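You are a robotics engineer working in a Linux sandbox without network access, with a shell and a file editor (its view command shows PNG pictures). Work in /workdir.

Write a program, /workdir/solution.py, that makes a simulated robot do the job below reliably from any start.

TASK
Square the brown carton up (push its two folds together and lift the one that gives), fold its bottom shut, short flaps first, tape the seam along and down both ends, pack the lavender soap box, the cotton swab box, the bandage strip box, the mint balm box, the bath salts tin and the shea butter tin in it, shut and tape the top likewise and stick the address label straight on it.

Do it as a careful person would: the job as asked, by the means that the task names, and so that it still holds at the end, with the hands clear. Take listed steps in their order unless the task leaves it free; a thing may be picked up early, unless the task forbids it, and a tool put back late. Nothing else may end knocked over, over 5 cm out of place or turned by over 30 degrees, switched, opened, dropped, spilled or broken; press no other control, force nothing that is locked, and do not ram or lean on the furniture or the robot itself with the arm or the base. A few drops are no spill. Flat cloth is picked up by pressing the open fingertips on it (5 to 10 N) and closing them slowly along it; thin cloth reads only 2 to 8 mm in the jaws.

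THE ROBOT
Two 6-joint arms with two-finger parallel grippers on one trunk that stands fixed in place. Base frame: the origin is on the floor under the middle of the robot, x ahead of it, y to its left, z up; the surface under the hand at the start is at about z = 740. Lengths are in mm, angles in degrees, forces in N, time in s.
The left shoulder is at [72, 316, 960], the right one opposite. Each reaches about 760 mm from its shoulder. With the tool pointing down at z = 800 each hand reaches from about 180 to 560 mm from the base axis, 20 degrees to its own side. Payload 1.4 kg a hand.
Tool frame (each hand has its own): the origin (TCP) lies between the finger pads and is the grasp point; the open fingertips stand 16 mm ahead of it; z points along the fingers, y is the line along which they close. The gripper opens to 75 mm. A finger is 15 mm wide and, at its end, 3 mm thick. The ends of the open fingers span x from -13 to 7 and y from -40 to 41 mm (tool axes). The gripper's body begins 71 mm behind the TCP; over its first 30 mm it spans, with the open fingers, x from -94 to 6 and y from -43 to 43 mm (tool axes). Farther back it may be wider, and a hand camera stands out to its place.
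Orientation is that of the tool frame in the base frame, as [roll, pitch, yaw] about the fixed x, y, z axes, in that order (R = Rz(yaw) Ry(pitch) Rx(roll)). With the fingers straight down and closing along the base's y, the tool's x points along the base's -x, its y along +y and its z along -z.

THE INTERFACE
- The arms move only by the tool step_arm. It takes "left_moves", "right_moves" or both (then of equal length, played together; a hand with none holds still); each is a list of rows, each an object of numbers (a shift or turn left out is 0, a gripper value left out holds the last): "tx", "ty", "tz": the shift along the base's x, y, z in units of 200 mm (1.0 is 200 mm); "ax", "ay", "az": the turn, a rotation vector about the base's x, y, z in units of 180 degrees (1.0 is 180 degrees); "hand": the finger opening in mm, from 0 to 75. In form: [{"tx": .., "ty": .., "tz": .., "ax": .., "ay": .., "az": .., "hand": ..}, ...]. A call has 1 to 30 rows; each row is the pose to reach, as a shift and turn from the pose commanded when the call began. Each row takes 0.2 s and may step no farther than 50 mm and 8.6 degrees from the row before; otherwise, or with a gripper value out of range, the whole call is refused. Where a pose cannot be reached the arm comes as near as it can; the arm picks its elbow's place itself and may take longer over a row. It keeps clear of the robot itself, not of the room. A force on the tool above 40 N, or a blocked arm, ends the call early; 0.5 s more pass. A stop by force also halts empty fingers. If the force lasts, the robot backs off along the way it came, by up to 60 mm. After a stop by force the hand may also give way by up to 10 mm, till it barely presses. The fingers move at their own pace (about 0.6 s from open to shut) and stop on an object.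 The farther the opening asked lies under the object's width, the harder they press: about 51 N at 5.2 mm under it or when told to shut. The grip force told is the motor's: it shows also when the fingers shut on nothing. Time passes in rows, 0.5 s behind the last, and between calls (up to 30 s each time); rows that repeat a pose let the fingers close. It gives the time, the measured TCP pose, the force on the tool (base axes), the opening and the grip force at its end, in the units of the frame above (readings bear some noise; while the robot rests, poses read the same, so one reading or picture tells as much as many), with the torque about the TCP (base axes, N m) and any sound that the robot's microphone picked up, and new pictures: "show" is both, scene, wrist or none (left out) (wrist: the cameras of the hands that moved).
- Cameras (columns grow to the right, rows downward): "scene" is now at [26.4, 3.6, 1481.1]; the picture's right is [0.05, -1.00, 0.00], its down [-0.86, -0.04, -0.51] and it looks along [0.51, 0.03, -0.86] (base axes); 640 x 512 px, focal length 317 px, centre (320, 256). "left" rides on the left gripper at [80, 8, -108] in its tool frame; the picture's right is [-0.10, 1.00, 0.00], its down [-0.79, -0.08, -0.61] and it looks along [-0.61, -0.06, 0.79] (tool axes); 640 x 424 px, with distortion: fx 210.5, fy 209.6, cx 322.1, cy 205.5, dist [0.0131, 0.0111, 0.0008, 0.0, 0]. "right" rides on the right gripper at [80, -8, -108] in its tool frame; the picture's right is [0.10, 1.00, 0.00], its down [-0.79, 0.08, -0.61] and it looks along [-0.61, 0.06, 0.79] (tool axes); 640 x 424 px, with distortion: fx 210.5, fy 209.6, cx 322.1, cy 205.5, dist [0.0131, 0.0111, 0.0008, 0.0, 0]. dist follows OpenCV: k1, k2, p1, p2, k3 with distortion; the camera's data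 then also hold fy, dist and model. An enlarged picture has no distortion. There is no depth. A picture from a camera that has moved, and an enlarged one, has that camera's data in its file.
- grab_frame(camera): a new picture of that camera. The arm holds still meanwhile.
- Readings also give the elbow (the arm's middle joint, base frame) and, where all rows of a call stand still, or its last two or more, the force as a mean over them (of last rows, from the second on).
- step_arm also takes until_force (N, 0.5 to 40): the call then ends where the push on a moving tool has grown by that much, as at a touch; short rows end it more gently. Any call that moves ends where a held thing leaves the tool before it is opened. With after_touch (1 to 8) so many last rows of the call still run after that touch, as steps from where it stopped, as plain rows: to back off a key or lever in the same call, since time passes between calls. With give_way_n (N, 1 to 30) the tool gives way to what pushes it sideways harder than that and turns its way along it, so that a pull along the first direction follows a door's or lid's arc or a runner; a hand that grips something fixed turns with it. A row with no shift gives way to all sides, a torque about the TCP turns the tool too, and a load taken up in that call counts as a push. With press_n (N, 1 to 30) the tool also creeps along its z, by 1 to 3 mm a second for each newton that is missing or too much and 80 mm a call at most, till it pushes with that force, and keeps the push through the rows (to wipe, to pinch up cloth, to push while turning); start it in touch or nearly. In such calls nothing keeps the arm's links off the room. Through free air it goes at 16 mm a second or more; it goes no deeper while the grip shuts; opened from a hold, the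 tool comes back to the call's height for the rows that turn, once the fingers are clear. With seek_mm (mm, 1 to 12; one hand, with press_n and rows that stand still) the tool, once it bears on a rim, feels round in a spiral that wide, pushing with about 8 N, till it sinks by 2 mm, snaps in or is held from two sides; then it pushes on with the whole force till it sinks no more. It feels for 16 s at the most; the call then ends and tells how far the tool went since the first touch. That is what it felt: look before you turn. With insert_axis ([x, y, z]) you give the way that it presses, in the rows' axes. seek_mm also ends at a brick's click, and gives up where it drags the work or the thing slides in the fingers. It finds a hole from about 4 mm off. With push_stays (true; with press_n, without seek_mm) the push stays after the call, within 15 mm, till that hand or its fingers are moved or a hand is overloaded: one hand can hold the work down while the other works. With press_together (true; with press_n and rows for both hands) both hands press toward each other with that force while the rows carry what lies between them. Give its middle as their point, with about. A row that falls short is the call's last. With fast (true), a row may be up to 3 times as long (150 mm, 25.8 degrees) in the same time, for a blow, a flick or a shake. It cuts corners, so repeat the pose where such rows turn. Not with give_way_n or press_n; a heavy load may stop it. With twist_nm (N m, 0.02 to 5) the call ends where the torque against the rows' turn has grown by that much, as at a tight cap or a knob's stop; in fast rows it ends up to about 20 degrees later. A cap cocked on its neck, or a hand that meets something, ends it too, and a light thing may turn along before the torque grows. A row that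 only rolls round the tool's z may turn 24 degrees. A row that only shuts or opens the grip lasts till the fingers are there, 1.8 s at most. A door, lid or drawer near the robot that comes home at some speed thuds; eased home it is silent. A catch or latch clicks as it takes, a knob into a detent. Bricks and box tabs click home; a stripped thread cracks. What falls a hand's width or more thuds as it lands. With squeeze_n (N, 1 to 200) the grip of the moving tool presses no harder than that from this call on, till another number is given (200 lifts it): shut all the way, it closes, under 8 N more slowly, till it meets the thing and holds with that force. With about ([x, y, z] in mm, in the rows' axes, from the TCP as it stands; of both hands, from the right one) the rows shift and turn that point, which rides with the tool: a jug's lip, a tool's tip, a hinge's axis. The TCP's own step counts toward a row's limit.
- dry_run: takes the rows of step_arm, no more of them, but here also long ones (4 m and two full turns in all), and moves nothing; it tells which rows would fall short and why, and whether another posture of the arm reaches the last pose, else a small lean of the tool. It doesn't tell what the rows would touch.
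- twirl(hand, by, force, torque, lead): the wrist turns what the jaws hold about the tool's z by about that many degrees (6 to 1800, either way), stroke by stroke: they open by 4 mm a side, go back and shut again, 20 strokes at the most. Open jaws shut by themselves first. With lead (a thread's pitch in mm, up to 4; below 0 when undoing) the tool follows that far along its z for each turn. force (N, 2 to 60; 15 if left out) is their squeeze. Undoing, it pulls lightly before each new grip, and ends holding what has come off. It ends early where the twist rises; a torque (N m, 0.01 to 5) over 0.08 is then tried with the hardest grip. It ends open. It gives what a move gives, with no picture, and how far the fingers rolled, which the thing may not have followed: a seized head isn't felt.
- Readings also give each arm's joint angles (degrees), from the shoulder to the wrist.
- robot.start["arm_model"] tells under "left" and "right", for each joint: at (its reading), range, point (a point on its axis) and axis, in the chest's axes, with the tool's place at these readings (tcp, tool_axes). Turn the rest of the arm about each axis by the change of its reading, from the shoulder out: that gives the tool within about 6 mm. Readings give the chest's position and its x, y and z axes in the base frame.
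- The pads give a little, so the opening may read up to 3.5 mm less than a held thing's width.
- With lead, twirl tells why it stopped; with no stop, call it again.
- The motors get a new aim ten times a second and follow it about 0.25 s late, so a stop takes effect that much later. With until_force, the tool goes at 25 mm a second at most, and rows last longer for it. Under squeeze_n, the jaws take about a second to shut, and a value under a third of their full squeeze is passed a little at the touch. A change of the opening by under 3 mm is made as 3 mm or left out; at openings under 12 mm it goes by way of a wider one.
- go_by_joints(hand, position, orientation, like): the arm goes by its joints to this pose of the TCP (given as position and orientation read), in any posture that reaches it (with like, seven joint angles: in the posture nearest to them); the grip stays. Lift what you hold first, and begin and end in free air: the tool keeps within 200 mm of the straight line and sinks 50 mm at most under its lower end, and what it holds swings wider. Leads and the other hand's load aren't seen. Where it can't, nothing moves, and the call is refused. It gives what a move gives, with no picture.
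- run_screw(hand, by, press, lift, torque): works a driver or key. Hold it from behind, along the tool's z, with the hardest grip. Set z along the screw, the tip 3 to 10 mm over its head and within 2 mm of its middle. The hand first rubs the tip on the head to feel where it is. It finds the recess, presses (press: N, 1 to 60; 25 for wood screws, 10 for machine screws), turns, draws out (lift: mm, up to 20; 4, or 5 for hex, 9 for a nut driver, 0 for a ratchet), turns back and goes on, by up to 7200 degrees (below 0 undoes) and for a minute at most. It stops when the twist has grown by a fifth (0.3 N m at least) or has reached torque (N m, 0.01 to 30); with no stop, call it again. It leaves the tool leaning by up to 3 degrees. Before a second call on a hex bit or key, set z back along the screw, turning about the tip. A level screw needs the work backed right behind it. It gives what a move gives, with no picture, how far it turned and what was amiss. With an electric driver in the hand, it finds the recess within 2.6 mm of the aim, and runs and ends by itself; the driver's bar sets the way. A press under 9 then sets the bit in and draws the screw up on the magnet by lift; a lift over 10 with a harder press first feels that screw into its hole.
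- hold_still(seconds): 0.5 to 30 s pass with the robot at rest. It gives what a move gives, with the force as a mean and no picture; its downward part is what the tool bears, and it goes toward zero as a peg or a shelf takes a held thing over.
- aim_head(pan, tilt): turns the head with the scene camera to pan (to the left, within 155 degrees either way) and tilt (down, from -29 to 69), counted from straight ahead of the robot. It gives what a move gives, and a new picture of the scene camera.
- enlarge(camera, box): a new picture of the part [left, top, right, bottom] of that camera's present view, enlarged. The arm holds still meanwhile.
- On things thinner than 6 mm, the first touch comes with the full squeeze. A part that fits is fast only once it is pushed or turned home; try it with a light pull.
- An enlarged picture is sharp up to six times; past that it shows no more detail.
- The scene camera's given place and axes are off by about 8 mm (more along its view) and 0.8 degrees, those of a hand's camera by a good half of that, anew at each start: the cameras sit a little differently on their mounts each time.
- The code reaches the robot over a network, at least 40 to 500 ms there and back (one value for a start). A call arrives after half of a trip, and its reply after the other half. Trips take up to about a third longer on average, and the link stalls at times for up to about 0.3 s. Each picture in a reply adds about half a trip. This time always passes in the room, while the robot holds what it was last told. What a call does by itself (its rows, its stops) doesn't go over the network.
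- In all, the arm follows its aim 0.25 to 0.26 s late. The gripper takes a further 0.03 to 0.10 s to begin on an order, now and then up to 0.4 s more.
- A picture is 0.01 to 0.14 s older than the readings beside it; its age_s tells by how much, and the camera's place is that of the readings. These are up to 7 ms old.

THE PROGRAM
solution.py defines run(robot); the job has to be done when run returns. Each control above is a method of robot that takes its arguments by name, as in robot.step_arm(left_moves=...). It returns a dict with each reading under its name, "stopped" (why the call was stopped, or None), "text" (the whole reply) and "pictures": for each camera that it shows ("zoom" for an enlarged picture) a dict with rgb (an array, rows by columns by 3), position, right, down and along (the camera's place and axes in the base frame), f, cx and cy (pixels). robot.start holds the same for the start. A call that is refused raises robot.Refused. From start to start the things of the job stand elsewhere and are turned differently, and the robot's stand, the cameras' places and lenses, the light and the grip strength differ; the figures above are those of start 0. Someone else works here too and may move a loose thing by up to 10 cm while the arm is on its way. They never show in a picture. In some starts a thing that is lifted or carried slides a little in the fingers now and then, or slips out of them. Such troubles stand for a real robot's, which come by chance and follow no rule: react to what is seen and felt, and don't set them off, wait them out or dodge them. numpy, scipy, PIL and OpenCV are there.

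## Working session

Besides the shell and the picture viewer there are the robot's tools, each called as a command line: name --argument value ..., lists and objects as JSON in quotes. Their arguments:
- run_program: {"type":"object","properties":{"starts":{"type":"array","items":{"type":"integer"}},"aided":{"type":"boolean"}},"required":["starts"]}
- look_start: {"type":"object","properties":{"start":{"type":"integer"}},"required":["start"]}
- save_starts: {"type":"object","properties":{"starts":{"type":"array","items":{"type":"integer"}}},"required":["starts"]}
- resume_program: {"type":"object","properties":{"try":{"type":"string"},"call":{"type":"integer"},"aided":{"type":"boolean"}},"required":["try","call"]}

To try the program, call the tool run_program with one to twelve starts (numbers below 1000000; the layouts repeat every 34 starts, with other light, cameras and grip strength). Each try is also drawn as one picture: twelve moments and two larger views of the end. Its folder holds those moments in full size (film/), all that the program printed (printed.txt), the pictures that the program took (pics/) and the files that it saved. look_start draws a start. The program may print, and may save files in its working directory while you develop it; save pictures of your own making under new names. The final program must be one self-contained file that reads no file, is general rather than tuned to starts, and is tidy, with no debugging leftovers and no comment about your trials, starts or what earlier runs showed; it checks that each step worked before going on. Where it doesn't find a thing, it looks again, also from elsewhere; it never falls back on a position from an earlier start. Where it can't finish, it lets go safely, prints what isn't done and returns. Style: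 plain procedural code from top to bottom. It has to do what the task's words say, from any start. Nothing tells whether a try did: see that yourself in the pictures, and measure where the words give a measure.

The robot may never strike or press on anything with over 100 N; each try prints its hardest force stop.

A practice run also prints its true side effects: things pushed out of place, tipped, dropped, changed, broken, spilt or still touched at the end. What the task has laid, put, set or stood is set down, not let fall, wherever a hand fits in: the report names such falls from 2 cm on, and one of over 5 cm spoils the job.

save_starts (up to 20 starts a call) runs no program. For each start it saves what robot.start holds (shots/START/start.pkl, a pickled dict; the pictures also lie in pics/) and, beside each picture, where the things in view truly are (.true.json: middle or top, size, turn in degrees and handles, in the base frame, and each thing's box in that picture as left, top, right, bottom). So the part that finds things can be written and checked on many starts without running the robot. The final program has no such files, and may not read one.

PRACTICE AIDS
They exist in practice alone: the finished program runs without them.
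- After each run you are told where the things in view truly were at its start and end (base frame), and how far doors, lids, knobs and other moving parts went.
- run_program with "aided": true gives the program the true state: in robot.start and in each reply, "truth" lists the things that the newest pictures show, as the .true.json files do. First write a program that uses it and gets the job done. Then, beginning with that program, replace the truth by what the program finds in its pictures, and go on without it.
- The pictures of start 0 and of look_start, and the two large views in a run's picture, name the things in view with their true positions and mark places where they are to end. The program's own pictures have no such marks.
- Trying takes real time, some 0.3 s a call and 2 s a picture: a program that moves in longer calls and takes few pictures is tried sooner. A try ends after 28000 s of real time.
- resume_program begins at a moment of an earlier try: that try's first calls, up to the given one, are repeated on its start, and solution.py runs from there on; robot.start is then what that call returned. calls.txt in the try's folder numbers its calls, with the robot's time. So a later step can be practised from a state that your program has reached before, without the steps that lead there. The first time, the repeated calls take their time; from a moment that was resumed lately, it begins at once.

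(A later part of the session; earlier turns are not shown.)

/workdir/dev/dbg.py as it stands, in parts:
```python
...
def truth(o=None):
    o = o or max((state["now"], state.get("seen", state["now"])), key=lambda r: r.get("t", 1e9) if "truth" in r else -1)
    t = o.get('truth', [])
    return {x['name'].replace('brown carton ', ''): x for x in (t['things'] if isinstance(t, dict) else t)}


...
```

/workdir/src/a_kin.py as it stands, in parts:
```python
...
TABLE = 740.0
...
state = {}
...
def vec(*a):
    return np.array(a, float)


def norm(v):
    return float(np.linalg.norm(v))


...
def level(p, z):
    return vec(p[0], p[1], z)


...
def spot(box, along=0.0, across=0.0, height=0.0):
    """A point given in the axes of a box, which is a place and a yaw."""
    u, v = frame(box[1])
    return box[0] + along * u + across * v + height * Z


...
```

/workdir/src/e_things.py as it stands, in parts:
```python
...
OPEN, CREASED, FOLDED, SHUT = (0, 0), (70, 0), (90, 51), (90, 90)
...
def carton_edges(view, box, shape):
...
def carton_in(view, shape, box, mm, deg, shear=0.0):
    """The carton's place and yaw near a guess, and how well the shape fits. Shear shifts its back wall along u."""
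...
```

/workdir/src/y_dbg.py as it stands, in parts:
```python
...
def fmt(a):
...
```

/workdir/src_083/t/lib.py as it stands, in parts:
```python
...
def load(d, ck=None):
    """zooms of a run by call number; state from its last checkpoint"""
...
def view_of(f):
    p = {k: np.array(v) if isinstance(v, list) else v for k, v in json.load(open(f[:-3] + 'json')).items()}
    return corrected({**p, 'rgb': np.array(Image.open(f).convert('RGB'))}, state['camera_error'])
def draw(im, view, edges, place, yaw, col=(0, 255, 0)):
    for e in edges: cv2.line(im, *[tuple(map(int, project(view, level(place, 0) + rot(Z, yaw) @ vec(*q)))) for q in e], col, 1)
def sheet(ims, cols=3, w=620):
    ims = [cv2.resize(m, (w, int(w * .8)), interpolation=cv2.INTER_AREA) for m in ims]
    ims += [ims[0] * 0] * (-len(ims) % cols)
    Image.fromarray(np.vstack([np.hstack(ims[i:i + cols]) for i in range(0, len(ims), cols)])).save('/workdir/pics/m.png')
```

run_program --starts '[108,110,121,106,139,126]' --aided true

```text
start 108: the program ran to its end; ended at 1346 s after 557 calls; force stops 0; side effects: none; picture: runs/092_start108/film.png
truly, at the start (base frame, mm): brown carton middle [428.0, 27.0, 742.0], turned -101.0 degrees; lavender soap box middle [435.0, 251.0, 763.0], turned 143.0 degrees; brown carton inside top [387.0, 35.0, 818.0], turned -101.0 degrees; cotton swab box middle [347.0, 318.0, 764.0], turned 143.0 degrees; bandage strip box middle [486.0, 319.0, 762.0], turned 143.0 degrees; mint balm box middle [399.0, 385.0, 766.0], turned 143.0 degrees; bath salts tin middle [535.0, 382.0, 773.0], turned 143.0 degrees; shea butter tin middle [447.0, 449.0, 766.0], turned 143.0 degrees; address label middle [430.0, -448.0, 824.0], turned -90.0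 degrees; brown carton back bottom flap middle [315.0, -104.0, 751.0], turned to 0.0 degrees (shut 90.0, open 0.0); brown carton front bottom flap middle [343.0, 44.0, 742.0], turned to 0.0 degrees (shut 90.0, open 0.0); brown carton left bottom flap middle [354.0, 77.0, 748.0], turned to 0.0 degrees (shut 90.0, open 0.0); brown carton back wall middle [399.0, -120.0, 751.0], turned to 178.0 degrees (shut 90.0, open 0.0); brown carton left wall middle [435.0, 62.0, 748.0], turned to 2.0 degrees (shut 90.0, open 0.0); brown carton back top flap middle [484.0, -137.0, 751.0], turned to 0.0 degrees (shut 90.0, open 0.0); brown carton front top flap middle [513.0, 11.0, 742.0], turned to 0.0 degrees (shut 90.0, open 0.0)
truly, at the end (base frame, mm): brown carton middle [489.0, -61.0, 790.0], turned -121.0 degrees; lavender soap box middle [424.0, -105.0, 761.0], turned 61.0 degrees; brown carton inside top [423.0, -21.0, 748.0], turned -121.0 degrees; cotton swab box middle [491.0, 11.0, 762.0], turned -119.0 degrees; bandage strip box middle [370.0, -74.0, 760.0], turned 59.0 degrees; mint balm box middle [442.0, 47.0, 764.0], turned -120.0 degrees; bath salts tin middle [461.0, -50.0, 767.0], turned 26.0 degrees; shea butter tin middle [403.0, -17.0, 761.0], turned 23.0 degrees; address label middle [394.0, -2.0, 840.0], turned -30.0 degrees; label feeder middle [456.0, -448.0, 786.0], turned -90.0 degrees; packing work board middle [405.0, -385.0, 744.0], turned -90.0 degrees; red tape gun middle [404.0, -321.0, 778.0], turned -1.0 degrees; toiletries work board middle [446.0, 356.0, 744.0], turned 143.0 degrees
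truly, parts that move: brown carton back bottom flap turns from 90 (shut) to 0 (open) degrees: 0 at the start, -10.7 to 90.3 on the way, 90 at the end; brown carton front bottom flap turns from 90 (shut) to 0 (open) degrees: 0 at the start, -0.8 to 90.3 on the way, 90 at the end; brown carton left bottom flap turns from 90 (shut) to 0 (open) degrees: 0 at the start, 0 to 110.1 on the way, 89.7 at the end; brown carton back wall turns from 90 (shut) to 0 (open) degrees: 178 at the start, 45 to 178 on the way, 92.4 at the end; brown carton left wall turns from 90 (shut) to 0 (open) degrees: 2 at the start, 2 to 135 on the way, 87.6 at the end; brown carton back top flap turns from 90 (shut) to 0 (open) degrees: 0 at the start, -0.6 to 90.3 on the way, 90.2 at the end; brown carton front top flap turns from 90 (shut) to 0 (open) degrees: 0 at the start, -10.3 to 90.3 on the way, 90.2 at the end; brown carton left top flap turns from 90 (shut) to 0 (open) degrees: 0 at the start, 0 to 109.8 on the way, 89.9 at the end
Mishap: the cotton swab box has been moved.
Mishap: the bath salts tin has been moved.

start 110: the program ran to its end; ended at 1315 s after 543 calls; force stops 0; side effects: none; picture: runs/092_start110/film.png
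truly, at the start (base frame, mm): lavender soap box middle [414.0, 524.0, 763.0], turned 7.0 degrees; brown carton inside top [441.0, 111.0, 818.0], turned -107.0 degrees; cotton swab box middle [524.0, 538.0, 764.0], turned 7.0 degrees; bandage strip box middle [425.0, 440.0, 762.0], turned 7.0 degrees; mint balm box middle [534.0, 453.0, 766.0], turned 7.0 degrees; bath salts tin middle [434.0, 361.0, 773.0], turned 7.0 degrees; shea butter tin middle [543.0, 374.0, 766.0], turned 7.0 degrees; address label middle [480.0, -398.0, 824.0], turned -90.0 degrees; brown carton back bottom flap middle [354.0, -19.0, 751.0], turned to 0.0 degrees (shut 90.0, open 0.0); brown carton back wall middle [437.0, -45.0, 751.0], turned to 178.0 degrees (shut 90.0, open 0.0); brown carton front bottom flap middle [399.0, 124.0, 742.0], turned to 0.0 degrees (shut 90.0, open 0.0); brown carton left bottom flap middle [413.0, 156.0, 748.0], turned to 0.0 degrees (shut 90.0, open 0.0); brown carton left wall middle [492.0, 132.0, 748.0], turned to 2.0 degrees (shut 90.0, open 0.0); toiletries work board middle [480.0, 442.0, 744.0], turned 7.0 degrees; brown carton back top flap middle [519.0, -70.0, 751.0], turned to 0.0 degrees (shut 90.0, open 0.0); brown carton front top flap middle [564.0, 73.0, 742.0], turned to 0.0 degrees (shut 90.0, open 0.0)
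truly, at the end (base frame, mm): brown carton middle [531.0, -63.0, 790.0], turned -119.0 degrees; lavender soap box middle [473.0, -108.0, 761.0], turned -116.0 degrees; cotton swab box middle [536.0, 13.0, 762.0], turned 62.0 degrees; bandage strip box middle [414.0, -81.0, 760.0], turned -120.0 degrees; mint balm box middle [482.0, 45.0, 764.0], turned 61.0 degrees; bath salts tin middle [505.0, -54.0, 767.0], turned -109.0 degrees; shea butter tin middle [449.0, -15.0, 761.0], turned 127.0 degrees; address label middle [435.0, -10.0, 840.0], turned -29.0 degrees; toiletries work board middle [480.0, 442.0, 744.0], turned 7.0 degrees; label feeder middle [506.0, -398.0, 786.0], turned -90.0 degrees; packing work board middle [455.0, -335.0, 744.0], turned -90.0 degrees; red tape gun middle [448.0, -272.0, 778.0], turned -1.0 degrees
truly, parts that move: brown carton back bottom flap turns from 90 (shut) to 0 (open) degrees: 0 at the start, -9.5 to 90.3 on the way, 90 at the end; brown carton back wall turns from 90 (shut) to 0 (open) degrees: 178 at the start, 45 to 178 on the way, 90.4 at the end; brown carton front bottom flap turns from 90 (shut) to 0 (open) degrees: 0 at the start, -1 to 90.3 on the way, 90 at the end; brown carton left bottom flap turns from 90 (shut) to 0 (open) degrees: 0 at the start, 0 to 107.6 on the way, 89.7 at the end; brown carton left wall turns from 90 (shut) to 0 (open) degrees: 2 at the start, 2 to 135 on the way, 89.6 at the end; brown carton back top flap turns from 90 (shut) to 0 (open) degrees: 0 at the start, -1.6 to 90.3 on the way, 90.3 at the end; brown carton front top flap turns from 90 (shut) to 0 (open) degrees: 0 at the start, -9.9 to 90.3 on the way, 90.2 at the end; brown carton left top flap turns from 90 (shut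) to 0 (open) degrees: 0 at the start, -0.6 to 107.2 on the way, 89.9 at the end
Mishap: the shea butter tin has been moved.

start 121: the program ran to its end; ended at 1241 s after 545 calls; force stops 0; side effects: none; picture: runs/092_start121/film.png
truly, at the start (base frame, mm): brown carton middle [401.0, -7.0, 742.0], turned -97.0 degrees; lavender soap box middle [529.0, 397.0, 763.0], turned -59.0 degrees; brown carton inside top [359.0, -2.0, 818.0], turned -97.0 degrees; cotton swab box middle [586.0, 303.0, 764.0], turned -59.0 degrees; bandage strip box middle [456.0, 353.0, 762.0], turned -59.0 degrees; mint balm box middle [513.0, 259.0, 766.0], turned -59.0 degrees; bath salts tin middle [388.0, 312.0, 773.0], turned -59.0 degrees; shea butter tin middle [445.0, 218.0, 766.0], turned -59.0 degrees; address label middle [411.0, -474.0, 824.0], turned -93.0 degrees; brown carton back bottom flap middle [298.0, -146.0, 751.0], turned to 0.0 degrees (shut 90.0, open 0.0); brown carton front bottom flap middle [315.0, 3.0, 742.0], turned to 0.0 degrees (shut 90.0, open 0.0); brown carton left bottom flap middle [323.0, 37.0, 748.0], turned to 0.0 degrees (shut 90.0, open 0.0); brown carton back wall middle [384.0, -156.0, 751.0], turned to 178.0 degrees (shut 90.0, open 0.0); brown carton left wall middle [405.0, 28.0, 748.0], turned to 2.0 degrees (shut 90.0, open 0.0); brown carton back top flap middle [469.0, -166.0, 751.0], turned to 0.0 degrees (shut 90.0, open 0.0); brown carton front top flap middle [487.0, -17.0, 742.0], turned to 0.0 degrees (shut 90.0, open 0.0)
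truly, at the end (base frame, mm): brown carton middle [464.0, -69.0, 790.0], turned -120.0 degrees; lavender soap box middle [406.0, -109.0, 761.0], turned -118.0 degrees; brown carton inside top [398.0, -31.0, 748.0], turned -120.0 degrees; cotton swab box middle [467.0, 6.0, 762.0], turned 61.0 degrees; bandage strip box middle [348.0, -81.0, 760.0], turned -118.0 degrees; mint balm box middle [414.0, 37.0, 764.0], turned 61.0 degrees; bath salts tin middle [438.0, -56.0, 767.0], turned -176.0 degrees; shea butter tin middle [381.0, -25.0, 761.0], turned -178.0 degrees; address label middle [368.0, -15.0, 840.0], turned -29.0 degrees; label feeder middle [437.0, -475.0, 786.0], turned -93.0 degrees; packing work board middle [390.0, -409.0, 744.0], turned -93.0 degrees; red tape gun middle [390.0, -345.0, 778.0], turned -5.0 degrees; toiletries work board middle [480.0, 304.0, 744.0], turned -59.0 degrees
truly, parts that move: brown carton back bottom flap turns from 90 (shut) to 0 (open) degrees: 0 at the start, -10.5 to 90.3 on the way, 90 at the end; brown carton front bottom flap turns from 90 (shut) to 0 (open) degrees: 0 at the start, -0.8 to 90.3 on the way, 90 at the end; brown carton left bottom flap turns from 90 (shut) to 0 (open) degrees: 0 at the start, 0 to 109.1 on the way, 89.7 at the end; brown carton back wall turns from 90 (shut) to 0 (open) degrees: 178 at the start, 45 to 178 on the way, 92.3 at the end; brown carton left wall turns from 90 (shut) to 0 (open) degrees: 2 at the start, 2 to 135 on the way, 87.7 at the end; brown carton back top flap turns from 90 (shut) to 0 (open) degrees: 0 at the start, -0.4 to 90.3 on the way, 90.2 at the end; brown carton front top flap turns from 90 (shut) to 0 (open) degrees: 0 at the start, -10.2 to 90.3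 on the way, 90.1 at the end; brown carton left top flap turns from 90 (shut) to 0 (open) degrees: 0 at the start, -0.3 to 108.1 on the way, 89.9 at the end

start 106: the program ran to its end; ended at 1332 s after 569 calls; force stops 0; side effects: none; picture: runs/092_start106/film.png
truly, at the start (base frame, mm): brown carton middle [409.0, 44.0, 742.0], turned -67.0 degrees; lavender soap box middle [583.0, 429.0, 763.0], turned -71.0 degrees; brown carton inside top [371.0, 28.0, 818.0], turned -67.0 degrees; cotton swab box middle [620.0, 325.0, 764.0], turned -71.0 degrees; bandage strip box middle [503.0, 400.0, 762.0], turned -71.0 degrees; mint balm box middle [540.0, 297.0, 766.0], turned -71.0 degrees; bath salts tin middle [428.0, 374.0, 773.0], turned -71.0 degrees; shea butter tin middle [464.0, 270.0, 766.0], turned -71.0 degrees; address label middle [530.0, -498.0, 824.0], turned -90.0 degrees; brown carton front bottom flap middle [330.0, 10.0, 742.0], turned to 0.0 degrees (shut 90.0, open 0.0); brown carton left bottom flap middle [320.0, 44.0, 748.0], turned to 0.0 degrees (shut 90.0, open 0.0); brown carton back bottom flap middle [388.0, -128.0, 751.0], turned to 0.0 degrees (shut 90.0, open 0.0); brown carton left wall middle [396.0, 76.0, 748.0], turned to 2.0 degrees (shut 90.0, open 0.0); brown carton back wall middle [468.0, -94.0, 751.0], turned to 178.0 degrees (shut 90.0, open 0.0); brown carton left top flap middle [472.0, 109.0, 748.0], turned to 0.0 degrees (shut 90.0, open 0.0); brown carton front top flap middle [489.0, 78.0, 742.0], turned to 0.0 degrees (shut 90.0, open 0.0)
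truly, at the end (base frame, mm): brown carton middle [532.0, -57.0, 790.0], turned -119.0 degrees; lavender soap box middle [468.0, -98.0, 761.0], turned -120.0 degrees; brown carton inside top [465.0, -20.0, 748.0], turned -119.0 degrees; cotton swab box middle [534.0, 19.0, 762.0], turned 64.0 degrees; bandage strip box middle [411.0, -72.0, 760.0], turned -119.0 degrees; mint balm box middle [478.0, 51.0, 764.0], turned 62.0 degrees; bath salts tin middle [504.0, -46.0, 767.0], turned 170.0 degrees; shea butter tin middle [444.0, -13.0, 761.0], turned 171.0 degrees; address label middle [436.0, -2.0, 840.0], turned -28.0 degrees; packing work board middle [505.0, -435.0, 744.0], turned -90.0 degrees; label feeder middle [556.0, -498.0, 786.0], turned -90.0 degrees; red tape gun middle [501.0, -369.0, 778.0], turned -2.0 degrees
truly, parts that move: brown carton front bottom flap turns from 90 (shut) to 0 (open) degrees: 0 at the start, 0 to 90.3 on the way, 90 at the end; brown carton left bottom flap turns from 90 (shut) to 0 (open) degrees: 0 at the start, 0 to 110.1 on the way, 89.7 at the end; brown carton back bottom flap turns from 90 (shut) to 0 (open) degrees: 0 at the start, -10.3 to 90.3 on the way, 90 at the end; brown carton left wall turns from 90 (shut) to 0 (open) degrees: 2 at the start, 2 to 135 on the way, 87.6 at the end; brown carton back wall turns from 90 (shut) to 0 (open) degrees: 178 at the start, 45 to 178 on the way, 92.4 at the end; brown carton left top flap turns from 90 (shut) to 0 (open) degrees: 0 at the start, 0 to 110.1 on the way, 89.9 at the end; brown carton front top flap turns from 90 (shut) to 0 (open) degrees: 0 at the start, -10 to 90.3 on the way, 90.2 at the end; brown carton back top flap turns from 90 (shut) to 0 (open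) degrees: 0 at the start, -0.7 to 90.3 on the way, 90.2 at the end
Mishap: the carton tilts but does not open.
Mishap: the carton tilts but does not open.

start 139: the program ran to its end; ended at 1235 s after 537 calls; force stops 0; side effects: none; picture: runs/092_start139/film.png
truly, at the start (base frame, mm): brown carton middle [368.0, 70.0, 742.0], turned -81.0 degrees; lavender soap box middle [381.0, 326.0, 763.0], turned 94.0 degrees; brown carton inside top [326.0, 63.0, 818.0], turned -81.0 degrees; cotton swab box middle [374.0, 436.0, 764.0], turned 94.0 degrees; bandage strip box middle [466.0, 332.0, 762.0], turned 94.0 degrees; mint balm box middle [458.0, 441.0, 766.0], turned 94.0 degrees; bath salts tin middle [546.0, 337.0, 773.0], turned 94.0 degrees; shea butter tin middle [538.0, 447.0, 766.0], turned 94.0 degrees; address label middle [464.0, -433.0, 824.0], turned -86.0 degrees; brown carton front bottom flap middle [282.0, 56.0, 742.0], turned to 0.0 degrees (shut 90.0, open 0.0); brown carton left bottom flap middle [281.0, 92.0, 748.0], turned to 0.0 degrees (shut 90.0, open 0.0); brown carton back bottom flap middle [306.0, -92.0, 751.0], turned to 0.0 degrees (shut 90.0, open 0.0); brown carton left wall middle [362.0, 105.0, 748.0], turned to 2.0 degrees (shut 90.0, open 0.0); brown carton back wall middle [391.0, -78.0, 751.0], turned to 178.0 degrees (shut 90.0, open 0.0); brown carton left top flap middle [444.0, 118.0, 748.0], turned to 0.0 degrees (shut 90.0, open 0.0); brown carton front top flap middle [453.0, 84.0, 742.0], turned to 0.0 degrees (shut 90.0, open 0.0)
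truly, at the end (base frame, mm): brown carton middle [522.0, -60.0, 790.0], turned -121.0 degrees; lavender soap box middle [459.0, -99.0, 761.0], turned 58.0 degrees; cotton swab box middle [527.0, 14.0, 762.0], turned 60.0 degrees; bandage strip box middle [402.0, -76.0, 760.0], turned -121.0 degrees; mint balm box middle [475.0, 47.0, 764.0], turned 59.0 degrees; bath salts tin middle [499.0, -45.0, 767.0], turned -129.0 degrees; shea butter tin middle [440.0, -10.0, 760.0], turned -148.0 degrees; address label middle [429.0, 0.0, 840.0], turned -31.0 degrees; label feeder middle [490.0, -431.0, 786.0], turned -86.0 degrees; packing work board middle [435.0, -371.0, 744.0], turned -86.0 degrees; toiletries work board middle [467.0, 387.0, 744.0], turned 94.0 degrees; red tape gun middle [428.0, -306.0, 778.0], turned 2.0 degrees
truly, parts that move: brown carton front bottom flap turns from 90 (shut) to 0 (open) degrees: 0 at the start, 0 to 90.3 on the way, 90 at the end; brown carton left bottom flap turns from 90 (shut) to 0 (open) degrees: 0 at the start, 0 to 107.9 on the way, 89.7 at the end; brown carton back bottom flap turns from 90 (shut) to 0 (open) degrees: 0 at the start, -10.6 to 90.3 on the way, 90 at the end; brown carton left wall turns from 90 (shut) to 0 (open) degrees: 2 at the start, 2 to 135 on the way, 87.7 at the end; brown carton back wall turns from 90 (shut) to 0 (open) degrees: 178 at the start, 45 to 178 on the way, 92.3 at the end; brown carton left top flap turns from 90 (shut) to 0 (open) degrees: 0 at the start, 0 to 106.4 on the way, 89.9 at the end; brown carton front top flap turns from 90 (shut) to 0 (open) degrees: 0 at the start, -10.2 to 90.3 on the way, 90.2 at the end; brown carton back top flap turns from 90 (shut) to 0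 (open) degrees: 0 at the start, -1 to 90.3 on the way, 90.2 at the end

start 126: the program ran to its end; ended at 478 s after 166 calls; force stops 0; side effects: none; picture: runs/092_start126/film.png
truly, at the start (base frame, mm): brown carton middle [379.0, 62.0, 742.0], turned -71.0 degrees; lavender soap box middle [456.0, 446.0, 763.0], turned 15.0 degrees; brown carton inside top [339.0, 48.0, 818.0], turned -71.0 degrees; cotton swab box middle [563.0, 473.0, 764.0], turned 15.0 degrees; bandage strip box middle [477.0, 363.0, 762.0], turned 15.0 degrees; mint balm box middle [584.0, 391.0, 766.0], turned 15.0 degrees; bath salts tin middle [498.0, 286.0, 773.0], turned 15.0 degrees; shea butter tin middle [604.0, 314.0, 766.0], turned 15.0 degrees; address label middle [462.0, -427.0, 824.0], turned -91.0 degrees; brown carton front bottom flap middle [298.0, 33.0, 742.0], turned to 0.0 degrees (shut 90.0, open 0.0); brown carton left bottom flap middle [290.0, 68.0, 748.0], turned to 0.0 degrees (shut 90.0, open 0.0); brown carton back bottom flap middle [347.0, -108.0, 751.0], turned to 0.0 degrees (shut 90.0, open 0.0); brown carton left wall middle [367.0, 95.0, 748.0], turned to 2.0 degrees (shut 90.0, open 0.0); brown carton back wall middle [429.0, -80.0, 751.0], turned to 178.0 degrees (shut 90.0, open 0.0); brown carton left top flap middle [445.0, 122.0, 748.0], turned to 0.0 degrees (shut 90.0, open 0.0); brown carton front top flap middle [461.0, 90.0, 742.0], turned to 0.0 degrees (shut 90.0, open 0.0)
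truly, at the end (base frame, mm): brown carton middle [310.0, 139.0, 895.0], turned 12.0 degrees; lavender soap box middle [456.0, 446.0, 763.0], turned 15.0 degrees; brown carton inside top [302.0, 181.0, 819.0], turned 12.0 degrees; cotton swab box middle [563.0, 473.0, 764.0], turned 15.0 degrees; bandage strip box middle [477.0, 363.0, 762.0], turned 15.0 degrees; mint balm box middle [584.0, 391.0, 766.0], turned 15.0 degrees; bath salts tin middle [498.0, 286.0, 773.0], turned 15.0 degrees; shea butter tin middle [604.0, 314.0, 766.0], turned 15.0 degrees; address label middle [462.0, -427.0, 824.0], turned -91.0 degrees; brown carton front bottom flap middle [293.0, 222.0, 905.0], turned to -13.5 degrees (shut 90.0, open 0.0); brown carton left bottom flap middle [206.0, 199.0, 821.0], turned to 23.0 degrees (shut 90.0, open 0.0); label feeder middle [488.0, -427.0, 786.0], turned -91.0 degrees; brown carton right bottom flap middle [388.0, 231.0, 817.0], turned to 38.9 degrees (shut 90.0, open 0.0); packing work board middle [439.0, -363.0, 744.0], turned -91.0 degrees; brown carton back bottom flap middle [306.0, 228.0, 742.0], turned to -1.2 degrees (shut 90.0, open 0.0); red tape gun middle [438.0, -297.0, 778.0], turned -4.0 degrees
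truly, parts that move: brown carton front bottom flap turns from 90 (shut) to 0 (open) degrees: 0 at the start, -29.8 to 0.1 on the way, -13.5 at the end; brown carton left bottom flap turns from 90 (shut) to 0 (open) degrees: 0 at the start, 0 to 25.1 on the way, 23 at the end; brown carton back bottom flap turns from 90 (shut) to 0 (open) degrees: 0 at the start, -11.3 to 3.5 on the way, -1.2 at the end; brown carton left wall turns from 90 (shut) to 0 (open) degrees: 2 at the start, 2 to 135 on the way, 84.6 at the end; brown carton back wall turns from 90 (shut) to 0 (open) degrees: 178 at the start, 45 to 178 on the way, 95.4 at the end; brown carton left top flap turns from 90 (shut) to 0 (open) degrees: 0 at the start, 0 to 2.4 on the way, 1.3 at the end; brown carton front top flap turns from 90 (shut) to 0 (open) degrees: 0 at the start, -17.4 to 8.3 on the way, 0.3 at the end; brown carton back top flap turns from 90 (shut) to 0 (open) degrees: 0 at the start, 0 to 3.7 on the way, 1.6 at the end
Mishap: the fingers have missed the flap.
Stopped at taping the bottom: the carton does not slide. Not done: taping the bottom, turning it upright, packing, bringing it back, folding the top shut, taping the top, putting the tape gun back, sticking the label on.
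```

```bash
cd /workdir; sed -n '/stage 2/,$p' runs/092_start126/log.txt | cut -c1-190; grep -h errors runs/092*/log.txt
```

```text
#65 == stage 2 squaring the carton up t=103
#68 dragged  | l p[454 103 762] e[-14 -7 10] a[-3 4 0] F[-6 0 6] g0 | r p[458 -99 764] e[-10 4 9] a[2 3 0] F[-4 -2 8] g0
#68 [2.9 3.9 -3.3 6.2 -0.2 -0.7]
#69 [4 2.7 -2.5 5.7 -0.1 -0.5]
#69 dragged  | l p[455 102 763] e[-10 -5 7] a[-2 3 0] F[-5 1 5] g0 | r p[457 -99 765] e[-4 4 8] a[3 2 0] F[2 -1 7] g0
#72   saw flat [474.4 5.5] -87.3 score 1.04 err [2.7 2.5] 0.7
#74 down  | l p[465 210 753] e[-0 -4 7] a[-2 0 0] F[1 1 7] g0 | r p[485 -200 755] e[-1 -0 7] a[-0 0 -0] F[5 1 11] g0
#74 -0.12
#76 squeezed  | l p[464 206 754] e[-2 18 -3] a[4 0 -0] F[-4 9 5] g0 | r p[482 -169 756] e[-1 -22 -3] a[-6 0 1] F[-6 -10 2] g0
#76   span 366.94 370
#77 squeezed  | l p[463 201 755] e[-2 56 -23] a[16 -1 -2] F[-5 27 6] g0 | r p[481 -162 757] e[1 -67 -18] a[-18 -2 2] F[1 -25 -0] g0
#77   span 355.11 356
#78 9  | l p[463 201 755] e[-2 56 -23] a[16 -1 -2] F[-2 26 7] g0 | r p[480 -161 778] e[1 -68 -20] a[-18 -2 3] F[-0 -24 1] g0
#79 68  | l p[465 207 754] e[-1 10 1] a[2 0 -0] F[-4 4 5] g0 | r p[480 -80 887] e[1 -6 -1] a[-2 -1 0] F[-5 -4 1] g0
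#79   span 306.38 310
#82 135  | l p[469 94 760] e[1 7 -6] a[2 -0 1] F[-2 6 -3] g0 | r p[474 -77 850] e[-5 -17 6] a[-4 1 0] F[-4 -12 13] g0
#87   saw tube [474.1 -27.1] -88.0 score 1.11 0.71 err [-0.9 -3.1] -0.0
#87 c[475 -24 742] y-88.0 t0 
#88 == stage 3 standing it bottom up t=176
#90 at flap  | l p[374 -14 901] e[1 2 3] a[-1 -0 0] F[-1 1 2] g50
#91 gripped  | l p[375 -15 906] e[2 0 8] a[-0 -2 -0] F[1 -1 2] g3
#93 down  | l p[524 4 966] e[2 -3 7] a[-1 -1 -0] F[-2 2 5] g3
#97   saw (172, (0, 0)) [472 -30] -71.8 score 0.91 0.59 err [18.5 -6.5] -5.8
#97 c[385 -54 864] y-66.0 t90 
#98 == stage 4 folding the bottom shut t=204
#104 creased  | l p[449 29 904] e[6 -3 8] a[-1 -2 0] F[1 1 5] g0 | r p[493 -83 912] e[25 15 27] a[4 -8 2] F[-2 -4 24] g0
#108   saw (172, (0, 0)) [507.9 10.2] -89.6 score 0.46 0.43 0.46 err [55.4 146.1] -21.6
#109   saw (172, (70, 0)) [571.8 37.5] -102.5 score 0.59 0.55 0.53 err [119.3 173.4] -34.5
#111   saw (172, (70, 0)) [447.1 -163] -102.8 score 0.72 0.63 0.61 err [-5.4 -27.1] -34.8
#112 c[383 -164 887] y-68.0 t100 rtf=-0 rbf=1 ftf=-17
#115 MISHAP the fingers have missed the flap
#121   saw (172, (90, 51)) [397.7 -290] -88.1 score 0.79 0.52 0.54 err [102.5 -47.1] -50.1
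#121 c[249 -302 873] y-38.0 t82 fbf=-14 rbf=35 ftf=-15 rtf=1 lbf=6 bbf=-3
#122 == stage 5 taping the bottom t=307
#126 twisted  | l p[374 37 905] e[-1 0 -0] a[-0 0 -0] F[3 -2 -0] g0 | r p[531 -101 897] e[0 -1 1] a[0 -0 -0] F[-1 -0 1] g0
#130   saw (172, (90, 51)) [497.2 -35.4] -24.4 score 0.46 err [182.8 134.2] -9.4
#131   saw (172, (90, 51)) [508.5 -23.4] -14.6 score 0.64 err [194.1 146.2] 0.4
#133   saw (172, (90, 51)) [355.8 -169.3] -2.7 score 0.76 err [41.4 0.3] 12.3
#134 goal [456.7 -30 740] -38.00
#138 twisted  | l p[374 37 905] e[-0 1 0] a[0 -0 0] F[-0 0 0] g0 | r p[530 -99 897] e[-1 0 1] a[-0 0 0] F[-4 -1 -1] g0
#142   saw (172, (90, 51)) [513.6 -32.8] -43.3 score 0.39 err [224.4 -222.4] -49.3
#143   saw (172, (90, 51)) [557.6 60.3] -70.5 score 0.53 err [268.4 -129.3] -76.5
#145   saw (172, (90, 51)) [321 -120.8] -89.4 score 0.70 err [31.8 -310.4] 84.6
#148   saw (172, (90, 51)) [332.2 -110] -82.7 score 0.72 err [43 -299.6] -88.7
#149 goal [456.7 -30 740] -38.00
#152 twisted  | l p[374 31 908] e[-1 -5 3] a[-2 0 -1] F[1 -2 2] g0 | r p[533 -101 897] e[2 -2 1] a[0 -0 -0] F[-2 -0 0] g0
#156   saw (172, (90, 51)) [516 -0.5] -42.0 score 0.41 err [221.6 -212.9] -54.0
#157   saw (172, (90, 51)) [557.6 60.1] -70.3 score 0.52 err [263.2 -152.3] -82.3
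#159   saw (172, (90, 51)) [591.3 8.7] -90.8 score 0.70 err [296.9 -203.7] 77.2
#160 goal [456.7 -30 740] -38.00
#165 STOPPED the carton does not slide
#166 END c[310 139 895] y12.0 t179 fbf=-14 lbf=23 bbf=-1 lw=85
#166 END [462 -427 824] y-91.0 t0 [438 -297 778] y-4.0 t0
#52 errors [-25.9 -2.8 12.8 -0.1 0.3 0.3] [0.2 0.4 1 4.2 0.4 0.2 2.8 1.3 -3.4 0 -1.1 -0 0.6] [0.4 0.5 0.1 -1.3 0.6 -2.6 0.8 -1.1 -3 0.1 -1 0 0.7] [508.7 299 1157.4] 25 [10 12] 23
#52 errors [-12.7 1.2 3.5 -0.2 -0.7 0.7] [0.5 0.3 -0.1 -3.6 1.7 1.9 2.6 2.2 -2.7 -0.1 -0.8 -0 0.7] [0.1 0.7 -0.1 -0.7 0.2 2.3 1 -3 -2.9 0.1 -1.1 0 0.7] [558.1 202.1 1060.9] 24 [11 12] 23
#52 errors [-1.5 -1.4 12.5 0.3 0 0.3] [-0 0.6 0.2 -4 -0.2 2 1.5 6 -2.2 -0.1 -1.2 0 0.6] [0.2 0.9 0.2 2.3 -0.1 1.3 1.6 -1.3 -3.6 0.1 -1.3 0 0.7] [609 248 1109.9] 27 [9 11] 20
#52 errors [2.1 -3.9 0.5 0.2 -0.9 -0.3] [0.2 0.7 0.3 0.5 0.5 -0.6 1.8 1.5 -3.1 0 -1.2 -0 0.7] [0.4 0.6 0.3 -1.3 1.5 2.5 1.1 -1.1 -1.8 0.1 -1.2 0 0.6] [508.1 199.7 1057.9] 26 [11 11] 23
#52 errors [10.5 0.9 -17.1 -0.2 -0.3 -0.4] [0.5 0.5 0.1 -3.3 1.8 -3.8 1.2 -0.1 -3.1 -0.2 -1.1 -0 0.7] [0.5 0.5 0.1 -0.3 1.8 2 1.2 0 -3.2 0.3 -1 0 0.7] [561.4 248.8 1107.9] 25 [11 9] 21
#52 errors [-6.2 -1.5 -3.5 0.6 0.5 -0.3] [0.9 0.6 0.1 -2.3 3 3.2 0.9 -0 -2.9 -0.2 -1 -0 0.7] [0.5 0.6 0.4 -1.5 1.6 -1.9 2.5 0.1 -2.5 0.1 -0.9 0 0.7] [557.8 247.7 1110.2] 26 [11 9] 21
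```

View /workdir/runs/092_start126/film.png

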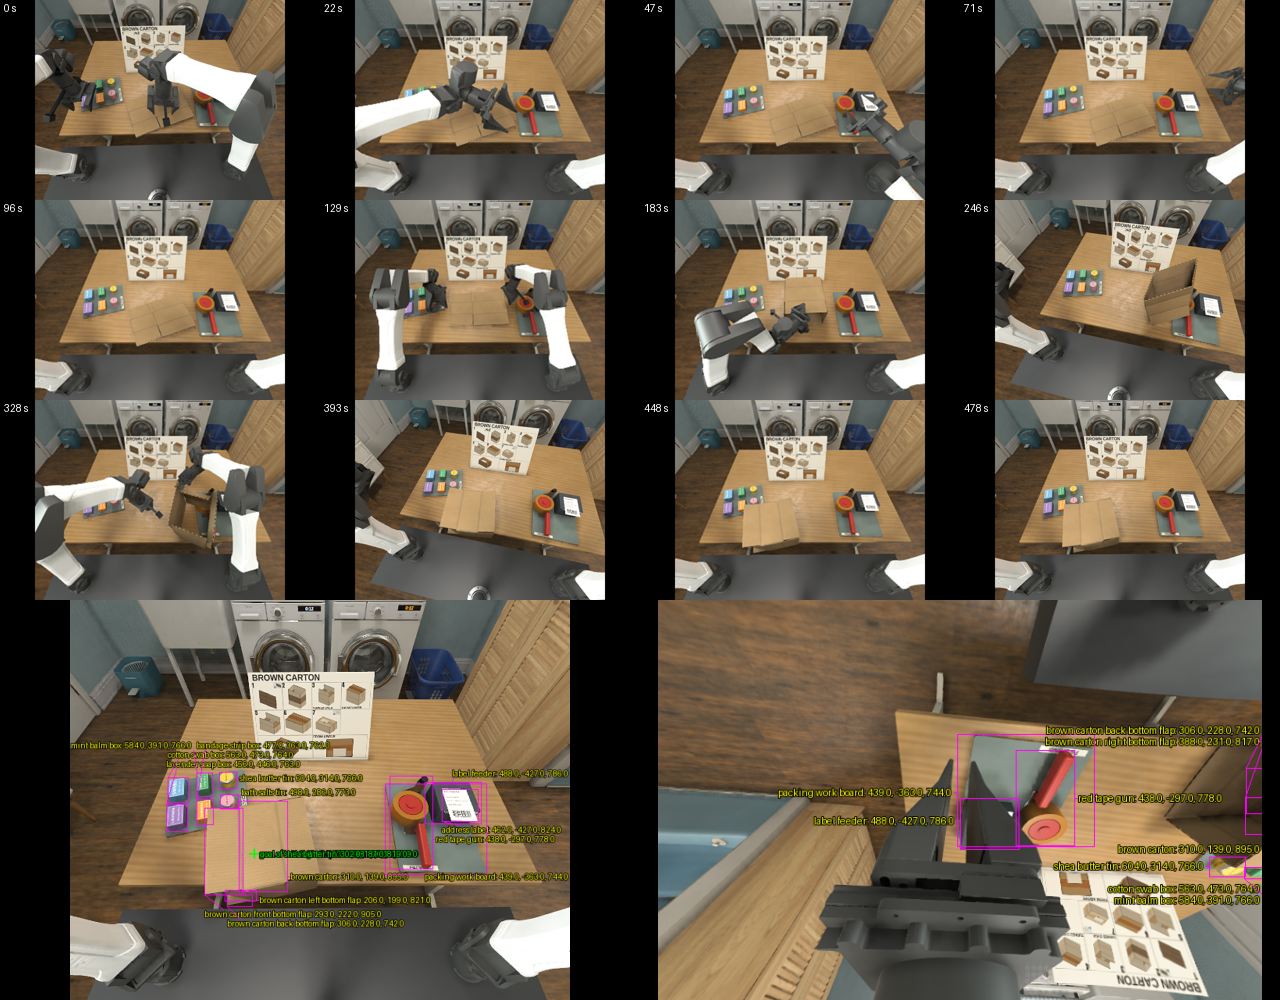

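```bash
cd /workdir/src/t; cat > mkcset.py <<'E'
exec(open('/workdir/src/t/lib.py').read())
import re
S=[]
for d in sorted(glob.glob('/workdir/runs/0[89]*')+glob.glob('/workdir/runs/1*')):
    n=os.path.basename(d)
    if int(n[:3])<83 or not os.path.exists(d+'/log.txt') or not os.path.exists(d+'/truth.pkl'): continue
    s=open(d+'/log.txt').read()
    try: z,log=load(n)
    except Exception as e: continue
    l=re.findall(r'saw address label .*err \[(.*?)\]',s)
    if not l: continue
    off=np.r_[np.array(l[0].split(),float),0]
    for m in re.finditer(r'#(\d+)   saw (flat|tube|one end shut|\(.*?\)\)) \[(.*?)\] (\S+) score (.*?) err \[(.*?)\] (\S+)',s):
        c=int(m.group(1)); shape=eval(m.group(2)) if m.group(2)[0]=='(' else m.group(2)
        if n=='092_start126' and c>100: continue
        e=np.array(m.group(6).split(),float); p=np.array(m.group(3).split(),float)
        if c in z: S.append(dict(n=n,c=c,f=z[c],cam=state['camera_error'],shape=shape,true=(level(p-e+off[:2],TABLE),float(m.group(4))-float(m.group(7))),err=np.r_[e-off[:2],float(m.group(7))],scores=[float(x) for x in m.group(5).split()]))
pickle.dump(S,open('/tmp/cset.pkl','wb'))
for shape in {a['shape'] for a in S}:
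    B=[a for a in S if a['shape']==shape]; E=np.array([a['err'] for a in B]); sc=np.array([a['scores'][0] for a in B])
    print(shape,len(B),'med',np.median(E,0).round(1),'sd',E.std(0).round(1),'score min/5%/med',sc.min(),np.percentile(sc,5).round(2),np.median(sc))
    for a in B:
        if norm(a['err'][:2])>8 or abs(a['err'][2])>2.5: print('    ',a['n'],a['c'],a['err'].round(1),a['scores'])
E
python3 mkcset.py; python3 - <<'E'
exec(open('/workdir/src/t/lib.py').read())
S=pickle.load(open('/tmp/cset.pkl','rb')); a=[a for a in S if a['n']=='092_start126' and a['c']==97][0]
state['camera_error']=a['cam']; v=view_of(a['f']); ims=[v['rgb']]
for box in (a['true'],(vec(472,-30,TABLE),-71.8)):
    im=v['rgb'].copy(); draw(im,v,carton_edges(v,box,a['shape']),*box); ims.append(im)
    print([ (fmt(b[0][0]),round(b[0][1],1),round(b[1]/.62,2)) for b in [carton_in(v,a['shape'],box,4,2,sh) for sh in (-8,0,8,16)]])
sheet(ims,3,520)
E
```

```text
flat 70 med [2.4 0.4 0.2] sd [1.4 1.3 0.5] score min/5%/med 0.93 0.95 1.04
(172, (90, 51)) 34 med [ 3.4 -0.7  0.2] sd [0.9 1.3 0.4] score min/5%/med 1.01 1.06 1.12
(98, (90, 90)) 73 med [-2.3 -1.   0. ] sd [2.9 2.2 0.6] score min/5%/med 0.72 0.8 0.89
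(98, (90, 51)) 28 med [-0.3 -1.4 -0. ] sd [1.  1.6 0.4] score min/5%/med 0.91 0.93 0.985
tube 29 med [-0.7  3.7  0.2] sd [0.6 3.5 0.3] score min/5%/med 0.96 1.01 1.1
(172, (0, 0)) 18 med [ 4.  -4.  -0.6] sd [3.5 1.5 1.4] score min/5%/med 0.91 1.02 1.125
     092_start126 97 [18.8 -8.9 -5.8] [0.91, 0.59]
(98, (70, 0)) 14 med [-1.  -4.   1.4] sd [1.1 1.3 0.7] score min/5%/med 0.89 0.9 0.95
(98, (0, 0)) 186 med [-1.8 -0.5  0.4] sd [1.2 2.  0.5] score min/5%/med 0.92 0.95 1.01
one end shut 17 med [-1.  -1.   0.2] sd [0.8 0.9 0.4] score min/5%/med 0.91 0.95 1.01
(172, (90, 90)) 34 med [ 2.6 -1.2  0. ] sd [1.6 1.7 0.4] score min/5%/med 0.97 0.98 1.03
(172, (70, 0)) 17 med [ 3.1 -2.   0.5] sd [1.1 0.9 0.3] score min/5%/med 0.93 0.93 1.02
[('[452 -18.3 740]', np.float64(-65.6), 0.73), ('[455.1 -22.5 740]', np.float64(-66.0), 0.73), ('[463.4 -33.2 740]', np.float64(-70.3), 0.85), ('[462.8 -30.3 740]', np.float64(-69.3), 1.03)]
[('[460.4 -33.1 740]', np.float64(-77.9), 0.76), ('[479.9 -28.6 740]', np.float64(-74.5), 0.83), ('[472 -30 740]', np.float64(-71.9), 0.91), ('[463 -30.7 740]', np.float64(-69.2), 1.03)]
```

View /workdir/pics/m.png

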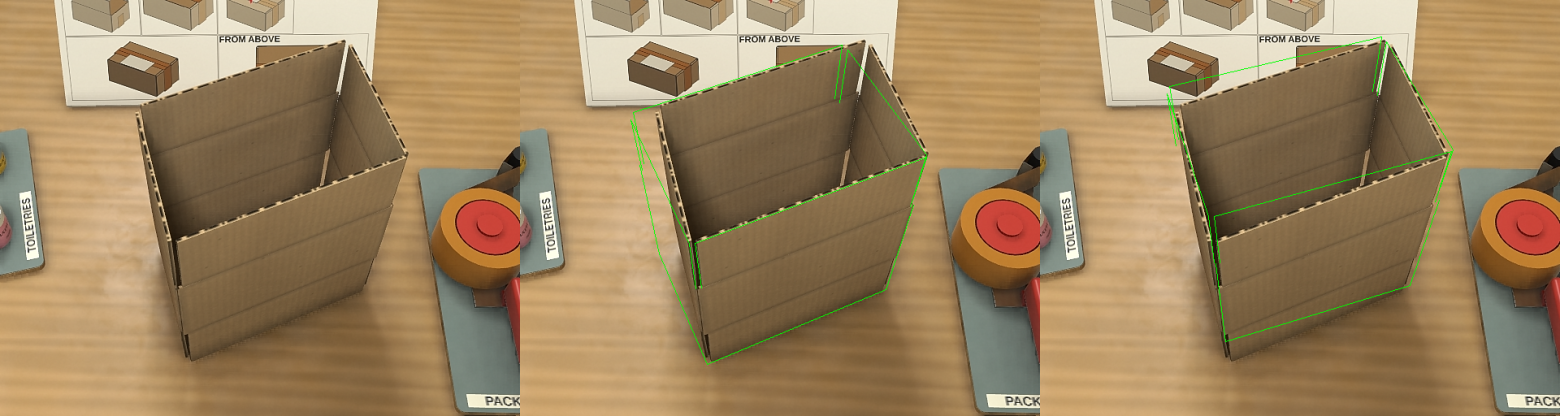

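```bash
cd /workdir/src/t; cat > sh1.py <<'E'
exec(open('/workdir/src/t/lib.py').read())
S=pickle.load(open('/tmp/cset.pkl','rb'))
from multiprocessing import Pool
def one(a):
    state['camera_error']=a['cam']; v=view_of(a['f']); shs=range(-16,33,4)
    f=[carton_in(v,a['shape'],(spot(a['true'],sh/2*(a['shape']!='tube')),a['true'][1]),6,2,sh) for sh in shs]; i=np.argmax([x[1] for x in f])
    log=pickle.load(open(f"/workdir/runs/{a['n']}/truth.pkl",'rb'))
    w=[(k[:4],x['now']) for k,x in log[a['c']].items() if 'wall' in k and 'now' in x]
    return a['n'],f"{a['c']}:{a['shape'] if a['shape']=='tube' else a['shape'][1][0]} sh{shs[i]} {f[i][1]:.2f} {w[:1]}"
B=[a for a in S if a['shape'] in ('tube',(172,OPEN),(172,CREASED),(172,FOLDED)) and a['n'][:3] in ('086','087','092')]
R={}
with Pool(2) as P:
    for n,s in P.map(one,B): R.setdefault(n,[]).append(s)
for n in R: print(n,' | '.join(R[n][:4]))
E
python3 sh1.py; grep -h " 135 " /workdir/runs/08[67]*/log.txt /workdir/runs/09[02]*/log.txt | grep "| l p" | cut -c1-170
```

```text
086_start0 85:tube sh-4 0.74 [] | 95:0 sh12 0.73 [] | 106:70 sh8 0.61 [] | 132:90 sh8 0.58 []
086_start1 79:tube sh-4 0.74 [] | 89:0 sh12 0.71 [] | 100:70 sh8 0.62 [] | 126:90 sh8 0.62 []
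086_start16 85:tube sh-4 0.75 [] | 95:0 sh12 0.68 [] | 106:70 sh8 0.56 [] | 132:90 sh8 0.57 []
086_start21 96:tube sh-4 0.69 [] | 106:0 sh8 0.72 [] | 117:70 sh8 0.62 [] | 143:90 sh8 0.57 []
086_start26 129:tube sh-4 0.77 [] | 139:0 sh12 0.78 [] | 150:70 sh8 0.63 [] | 176:90 sh8 0.60 []
086_start33 148:tube sh0 0.76 [('righ', 91.8)] | 158:0 sh12 0.75 [] | 169:70 sh8 0.68 [] | 195:90 sh8 0.59 []
087_start1 86:tube sh-4 0.73 [] | 96:0 sh12 0.72 [] | 107:70 sh8 0.61 [] | 133:90 sh8 0.61 []
087_start21 100:tube sh-4 0.73 [] | 110:0 sh8 0.71 [] | 121:70 sh8 0.62 [] | 147:90 sh0 0.57 []
087_start28 86:tube sh-4 0.76 [] | 96:0 sh8 0.70 [] | 107:70 sh8 0.59 [] | 133:90 sh8 0.52 []
087_start5 86:tube sh-4 0.77 [] | 96:0 sh12 0.73 [] | 107:70 sh8 0.61 [] | 133:90 sh8 0.55 []
087_start6 105:tube sh-4 0.77 [] | 115:0 sh12 0.70 [] | 126:70 sh4 0.56 [] | 152:90 sh8 0.58 []
092_start106 129:tube sh-4 0.82 [] | 139:0 sh8 0.69 [] | 150:70 sh8 0.64 [] | 176:90 sh8 0.62 []
092_start108 87:tube sh-4 0.77 [] | 97:0 sh12 0.73 [] | 108:70 sh8 0.67 [] | 134:90 sh8 0.60 []
092_start110 87:tube sh-4 0.72 [] | 97:0 sh12 0.67 [] | 108:70 sh8 0.58 [] | 134:90 sh8 0.58 []
092_start121 87:tube sh-4 0.75 [('righ', 91.7)] | 97:0 sh8 0.74 [] | 108:70 sh8 0.65 [] | 134:90 sh8 0.56 []
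092_start126 87:tube sh8 0.77 [] | 97:0 sh24 0.74 []
092_start139 87:tube sh-4 0.74 [] | 97:0 sh8 0.69 [] | 108:70 sh8 0.64 [] | 134:90 sh8 0.58 []
#80 135  | l p[490 105 755] e[1 8 -11] a[3 -0 1] F[-1 4 -6] g0 | r p[481 -57 857] e[-6 -8 13] a[-0 1 0] F[2 -8 21] g0
#225 twisted  | l p[462 135 898] e[-5 10 -3] a[3 1 0] F[-6 4 -0] g0 | r p[469 -101 898] e[3 -12 -3] a[-3 0 -1] F[3 -3 -1] g0
#74 135  | l p[495 105 756] e[2 7 -10] a[3 -0 1] F[-0 4 -5] g0 | r p[488 -57 858] e[-5 -10 14] a[-0 1 0] F[-4 -10 18] g0
#68 dragged  | l p[460 135 762] e[-1 -2 5] a[-1 1 0] F[-1 1 6] g0 | r p[469 -64 763] e[9 14 14] a[5 -1 -0] F[6 2 8] g0
#80 135  | l p[485 129 756] e[1 8 -10] a[3 0 1] F[-1 4 -5] g0 | r p[489 -35 858] e[-5 -10 15] a[-1 1 0] F[-3 -11 17] g0
#91 135  | l p[486 176 757] e[1 8 -10] a[3 -0 0] F[-0 4 -6] g0 | r p[481 13 857] e[-4 -8 15] a[0 1 -0] F[1 -10 19] g0
#124 135  | l p[486 189 756] e[1 8 -10] a[3 -0 0] F[-1 3 -5] g0 | r p[486 26 857] e[-3 -8 15] a[0 1 0] F[4 -8 19] g0
#143 135  | l p[488 -5 751] e[0 8 -14] a[4 0 1] F[0 3 -8] g0 | r p[480 -163 864] e[-7 -2 20] a[2 2 -0] F[-1 -12 28] g0
#81 135  | l p[490 116 755] e[1 8 -11] a[3 0 1] F[1 5 -6] g0 | r p[484 -47 857] e[-6 -9 14] a[-0 1 0] F[-3 -11 19] g0
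#95 135  | l p[495 165 756] e[1 8 -10] a[3 -0 0] F[-1 4 -6] g0 | r p[489 1 856] e[-5 -10 14] a[-1 1 0] F[4 -9 20] g0
#143 both flat  | l p[425 135 950] e[1 0 1] a[-0 -0 0] F[2 -2 -1] g12 | r p[473 27 934] e[1 3 12] a[2 -1 0] F[-0 -1 10] g43
#81 135  | l p[489 55 754] e[1 8 -11] a[4 -0 1] F[-1 4 -8] g0 | r p[479 -109 859] e[-6 -9 15] a[-0 1 0] F[-1 -11 21] g0
#81 135  | l p[481 55 754] e[3 9 -11] a[3 -0 1] F[-0 5 -6] g0 | r p[471 -110 856] e[-6 -11 12] a[-1 1 0] F[-0 -11 20] g0
#100 135  | l p[456 61 754] e[2 8 -12] a[4 -0 1] F[-0 5 -7] g0 | r p[443 -103 858] e[-6 -9 13] a[-0 2 0] F[-1 -10 21] g0
#83 135  | l p[463 60 755] e[2 7 -11] a[3 -1 1] F[-1 5 -6] g0 | r p[448 -106 855] e[-7 -11 11] a[-1 2 0] F[0 -11 21] g0
#89 135  | l p[497 118 754] e[2 9 -11] a[3 -1 1] F[-3 4 -6] g0 | r p[487 -45 857] e[-5 -9 13] a[-0 1 -0] F[1 -10 21] g0
#110 135  | l p[485 80 760] e[2 6 -5] a[2 -0 1] F[-1 5 -3] g0 | r p[485 -89 850] e[-6 -16 7] a[-3 1 0] F[4 -8 15] g0
#82 135  | l p[443 25 755] e[2 7 -10] a[3 -0 1] F[1 5 -5] g0 | r p[440 -142 854] e[-6 -11 9] a[-2 1 0] F[4 -10 19] g0
#89 135  | l p[490 172 756] e[1 9 -10] a[3 -1 0] F[1 6 -6] g0 | r p[485 5 857] e[-5 -11 15] a[-1 1 0] F[-2 -12 18] g0
#82 135  | l p[434 29 753] e[2 8 -12] a[4 -0 1] F[1 5 -8] g0 | r p[418 -136 855] e[-8 -9 10] a[-1 2 0] F[-2 -12 23] g0
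#110 135  | l p[469 94 760] e[1 7 -5] a[2 -0 1] F[-4 7 -1] g0 | r p[470 -82 843] e[-5 -22 -0] a[-5 1 1] F[-6 -12 6] g0
#82 135  | l p[488 93 754] e[1 8 -11] a[4 -0 1] F[-1 5 -6] g0 | r p[486 -70 858] e[-6 -9 14] a[-1 1 0] F[3 -9 22] g0
#82 135  | l p[443 72 753] e[1 9 -12] a[4 0 1] F[-1 6 -7] g0 | r p[441 -93 857] e[-6 -9 13] a[-1 1 0] F[-1 -12 22] g0
#82 135  | l p[488 85 754] e[2 8 -12] a[4 -0 1] F[-1 5 -6] g0 | r p[480 -78 857] e[-6 -9 13] a[-0 1 0] F[-2 -10 19] g0
#82 135  | l p[485 126 758] e[1 7 -8] a[2 -0 0] F[0 5 -4] g0 | r p[475 -43 851] e[-6 -16 8] a[-3 1 0] F[-3 -12 14] g0
#76 squeezed  | l p[485 135 756] e[-1 17 -1] a[4 0 -0] F[-2 9 6] g0 | r p[488 -239 756] e[0 -21 -2] a[-5 -0 1] F[-5 -7 1] g0
#124 135  | l p[490 19 756] e[2 7 -9] a[3 0 1] F[-0 5 -4] g0 | r p[485 -146 852] e[-6 -12 9] a[-2 1 0] F[3 -9 16] g0
#82 135  | l p[450 58 755] e[1 7 -10] a[4 -1 1] F[0 5 -6] g0 | r p[436 -108 856] e[-7 -12 11] a[-1 1 0] F[1 -12 20] g0
#82 135  | l p[487 118 754] e[1 8 -12] a[4 -0 1] F[-0 6 -6] g0 | r p[475 -45 857] e[-6 -9 14] a[-0 1 0] F[-2 -9 23] g0
#82 135  | l p[427 28 756] e[1 7 -9] a[3 -0 1] F[-0 6 -6] g0 | r p[415 -141 853] e[-7 -13 8] a[-2 1 0] F[-1 -11 18] g0
#82 135  | l p[469 94 760] e[1 7 -6] a[2 -0 1] F[-2 6 -3] g0 | r p[474 -77 850] e[-5 -17 6] a[-4 1 0] F[-4 -12 13] g0
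#82 135  | l p[475 86 755] e[1 8 -11] a[4 0 1] F[-1 4 -6] g0 | r p[474 -77 857] e[-5 -8 14] a[-1 1 0] F[-2 -10 18] g0
```

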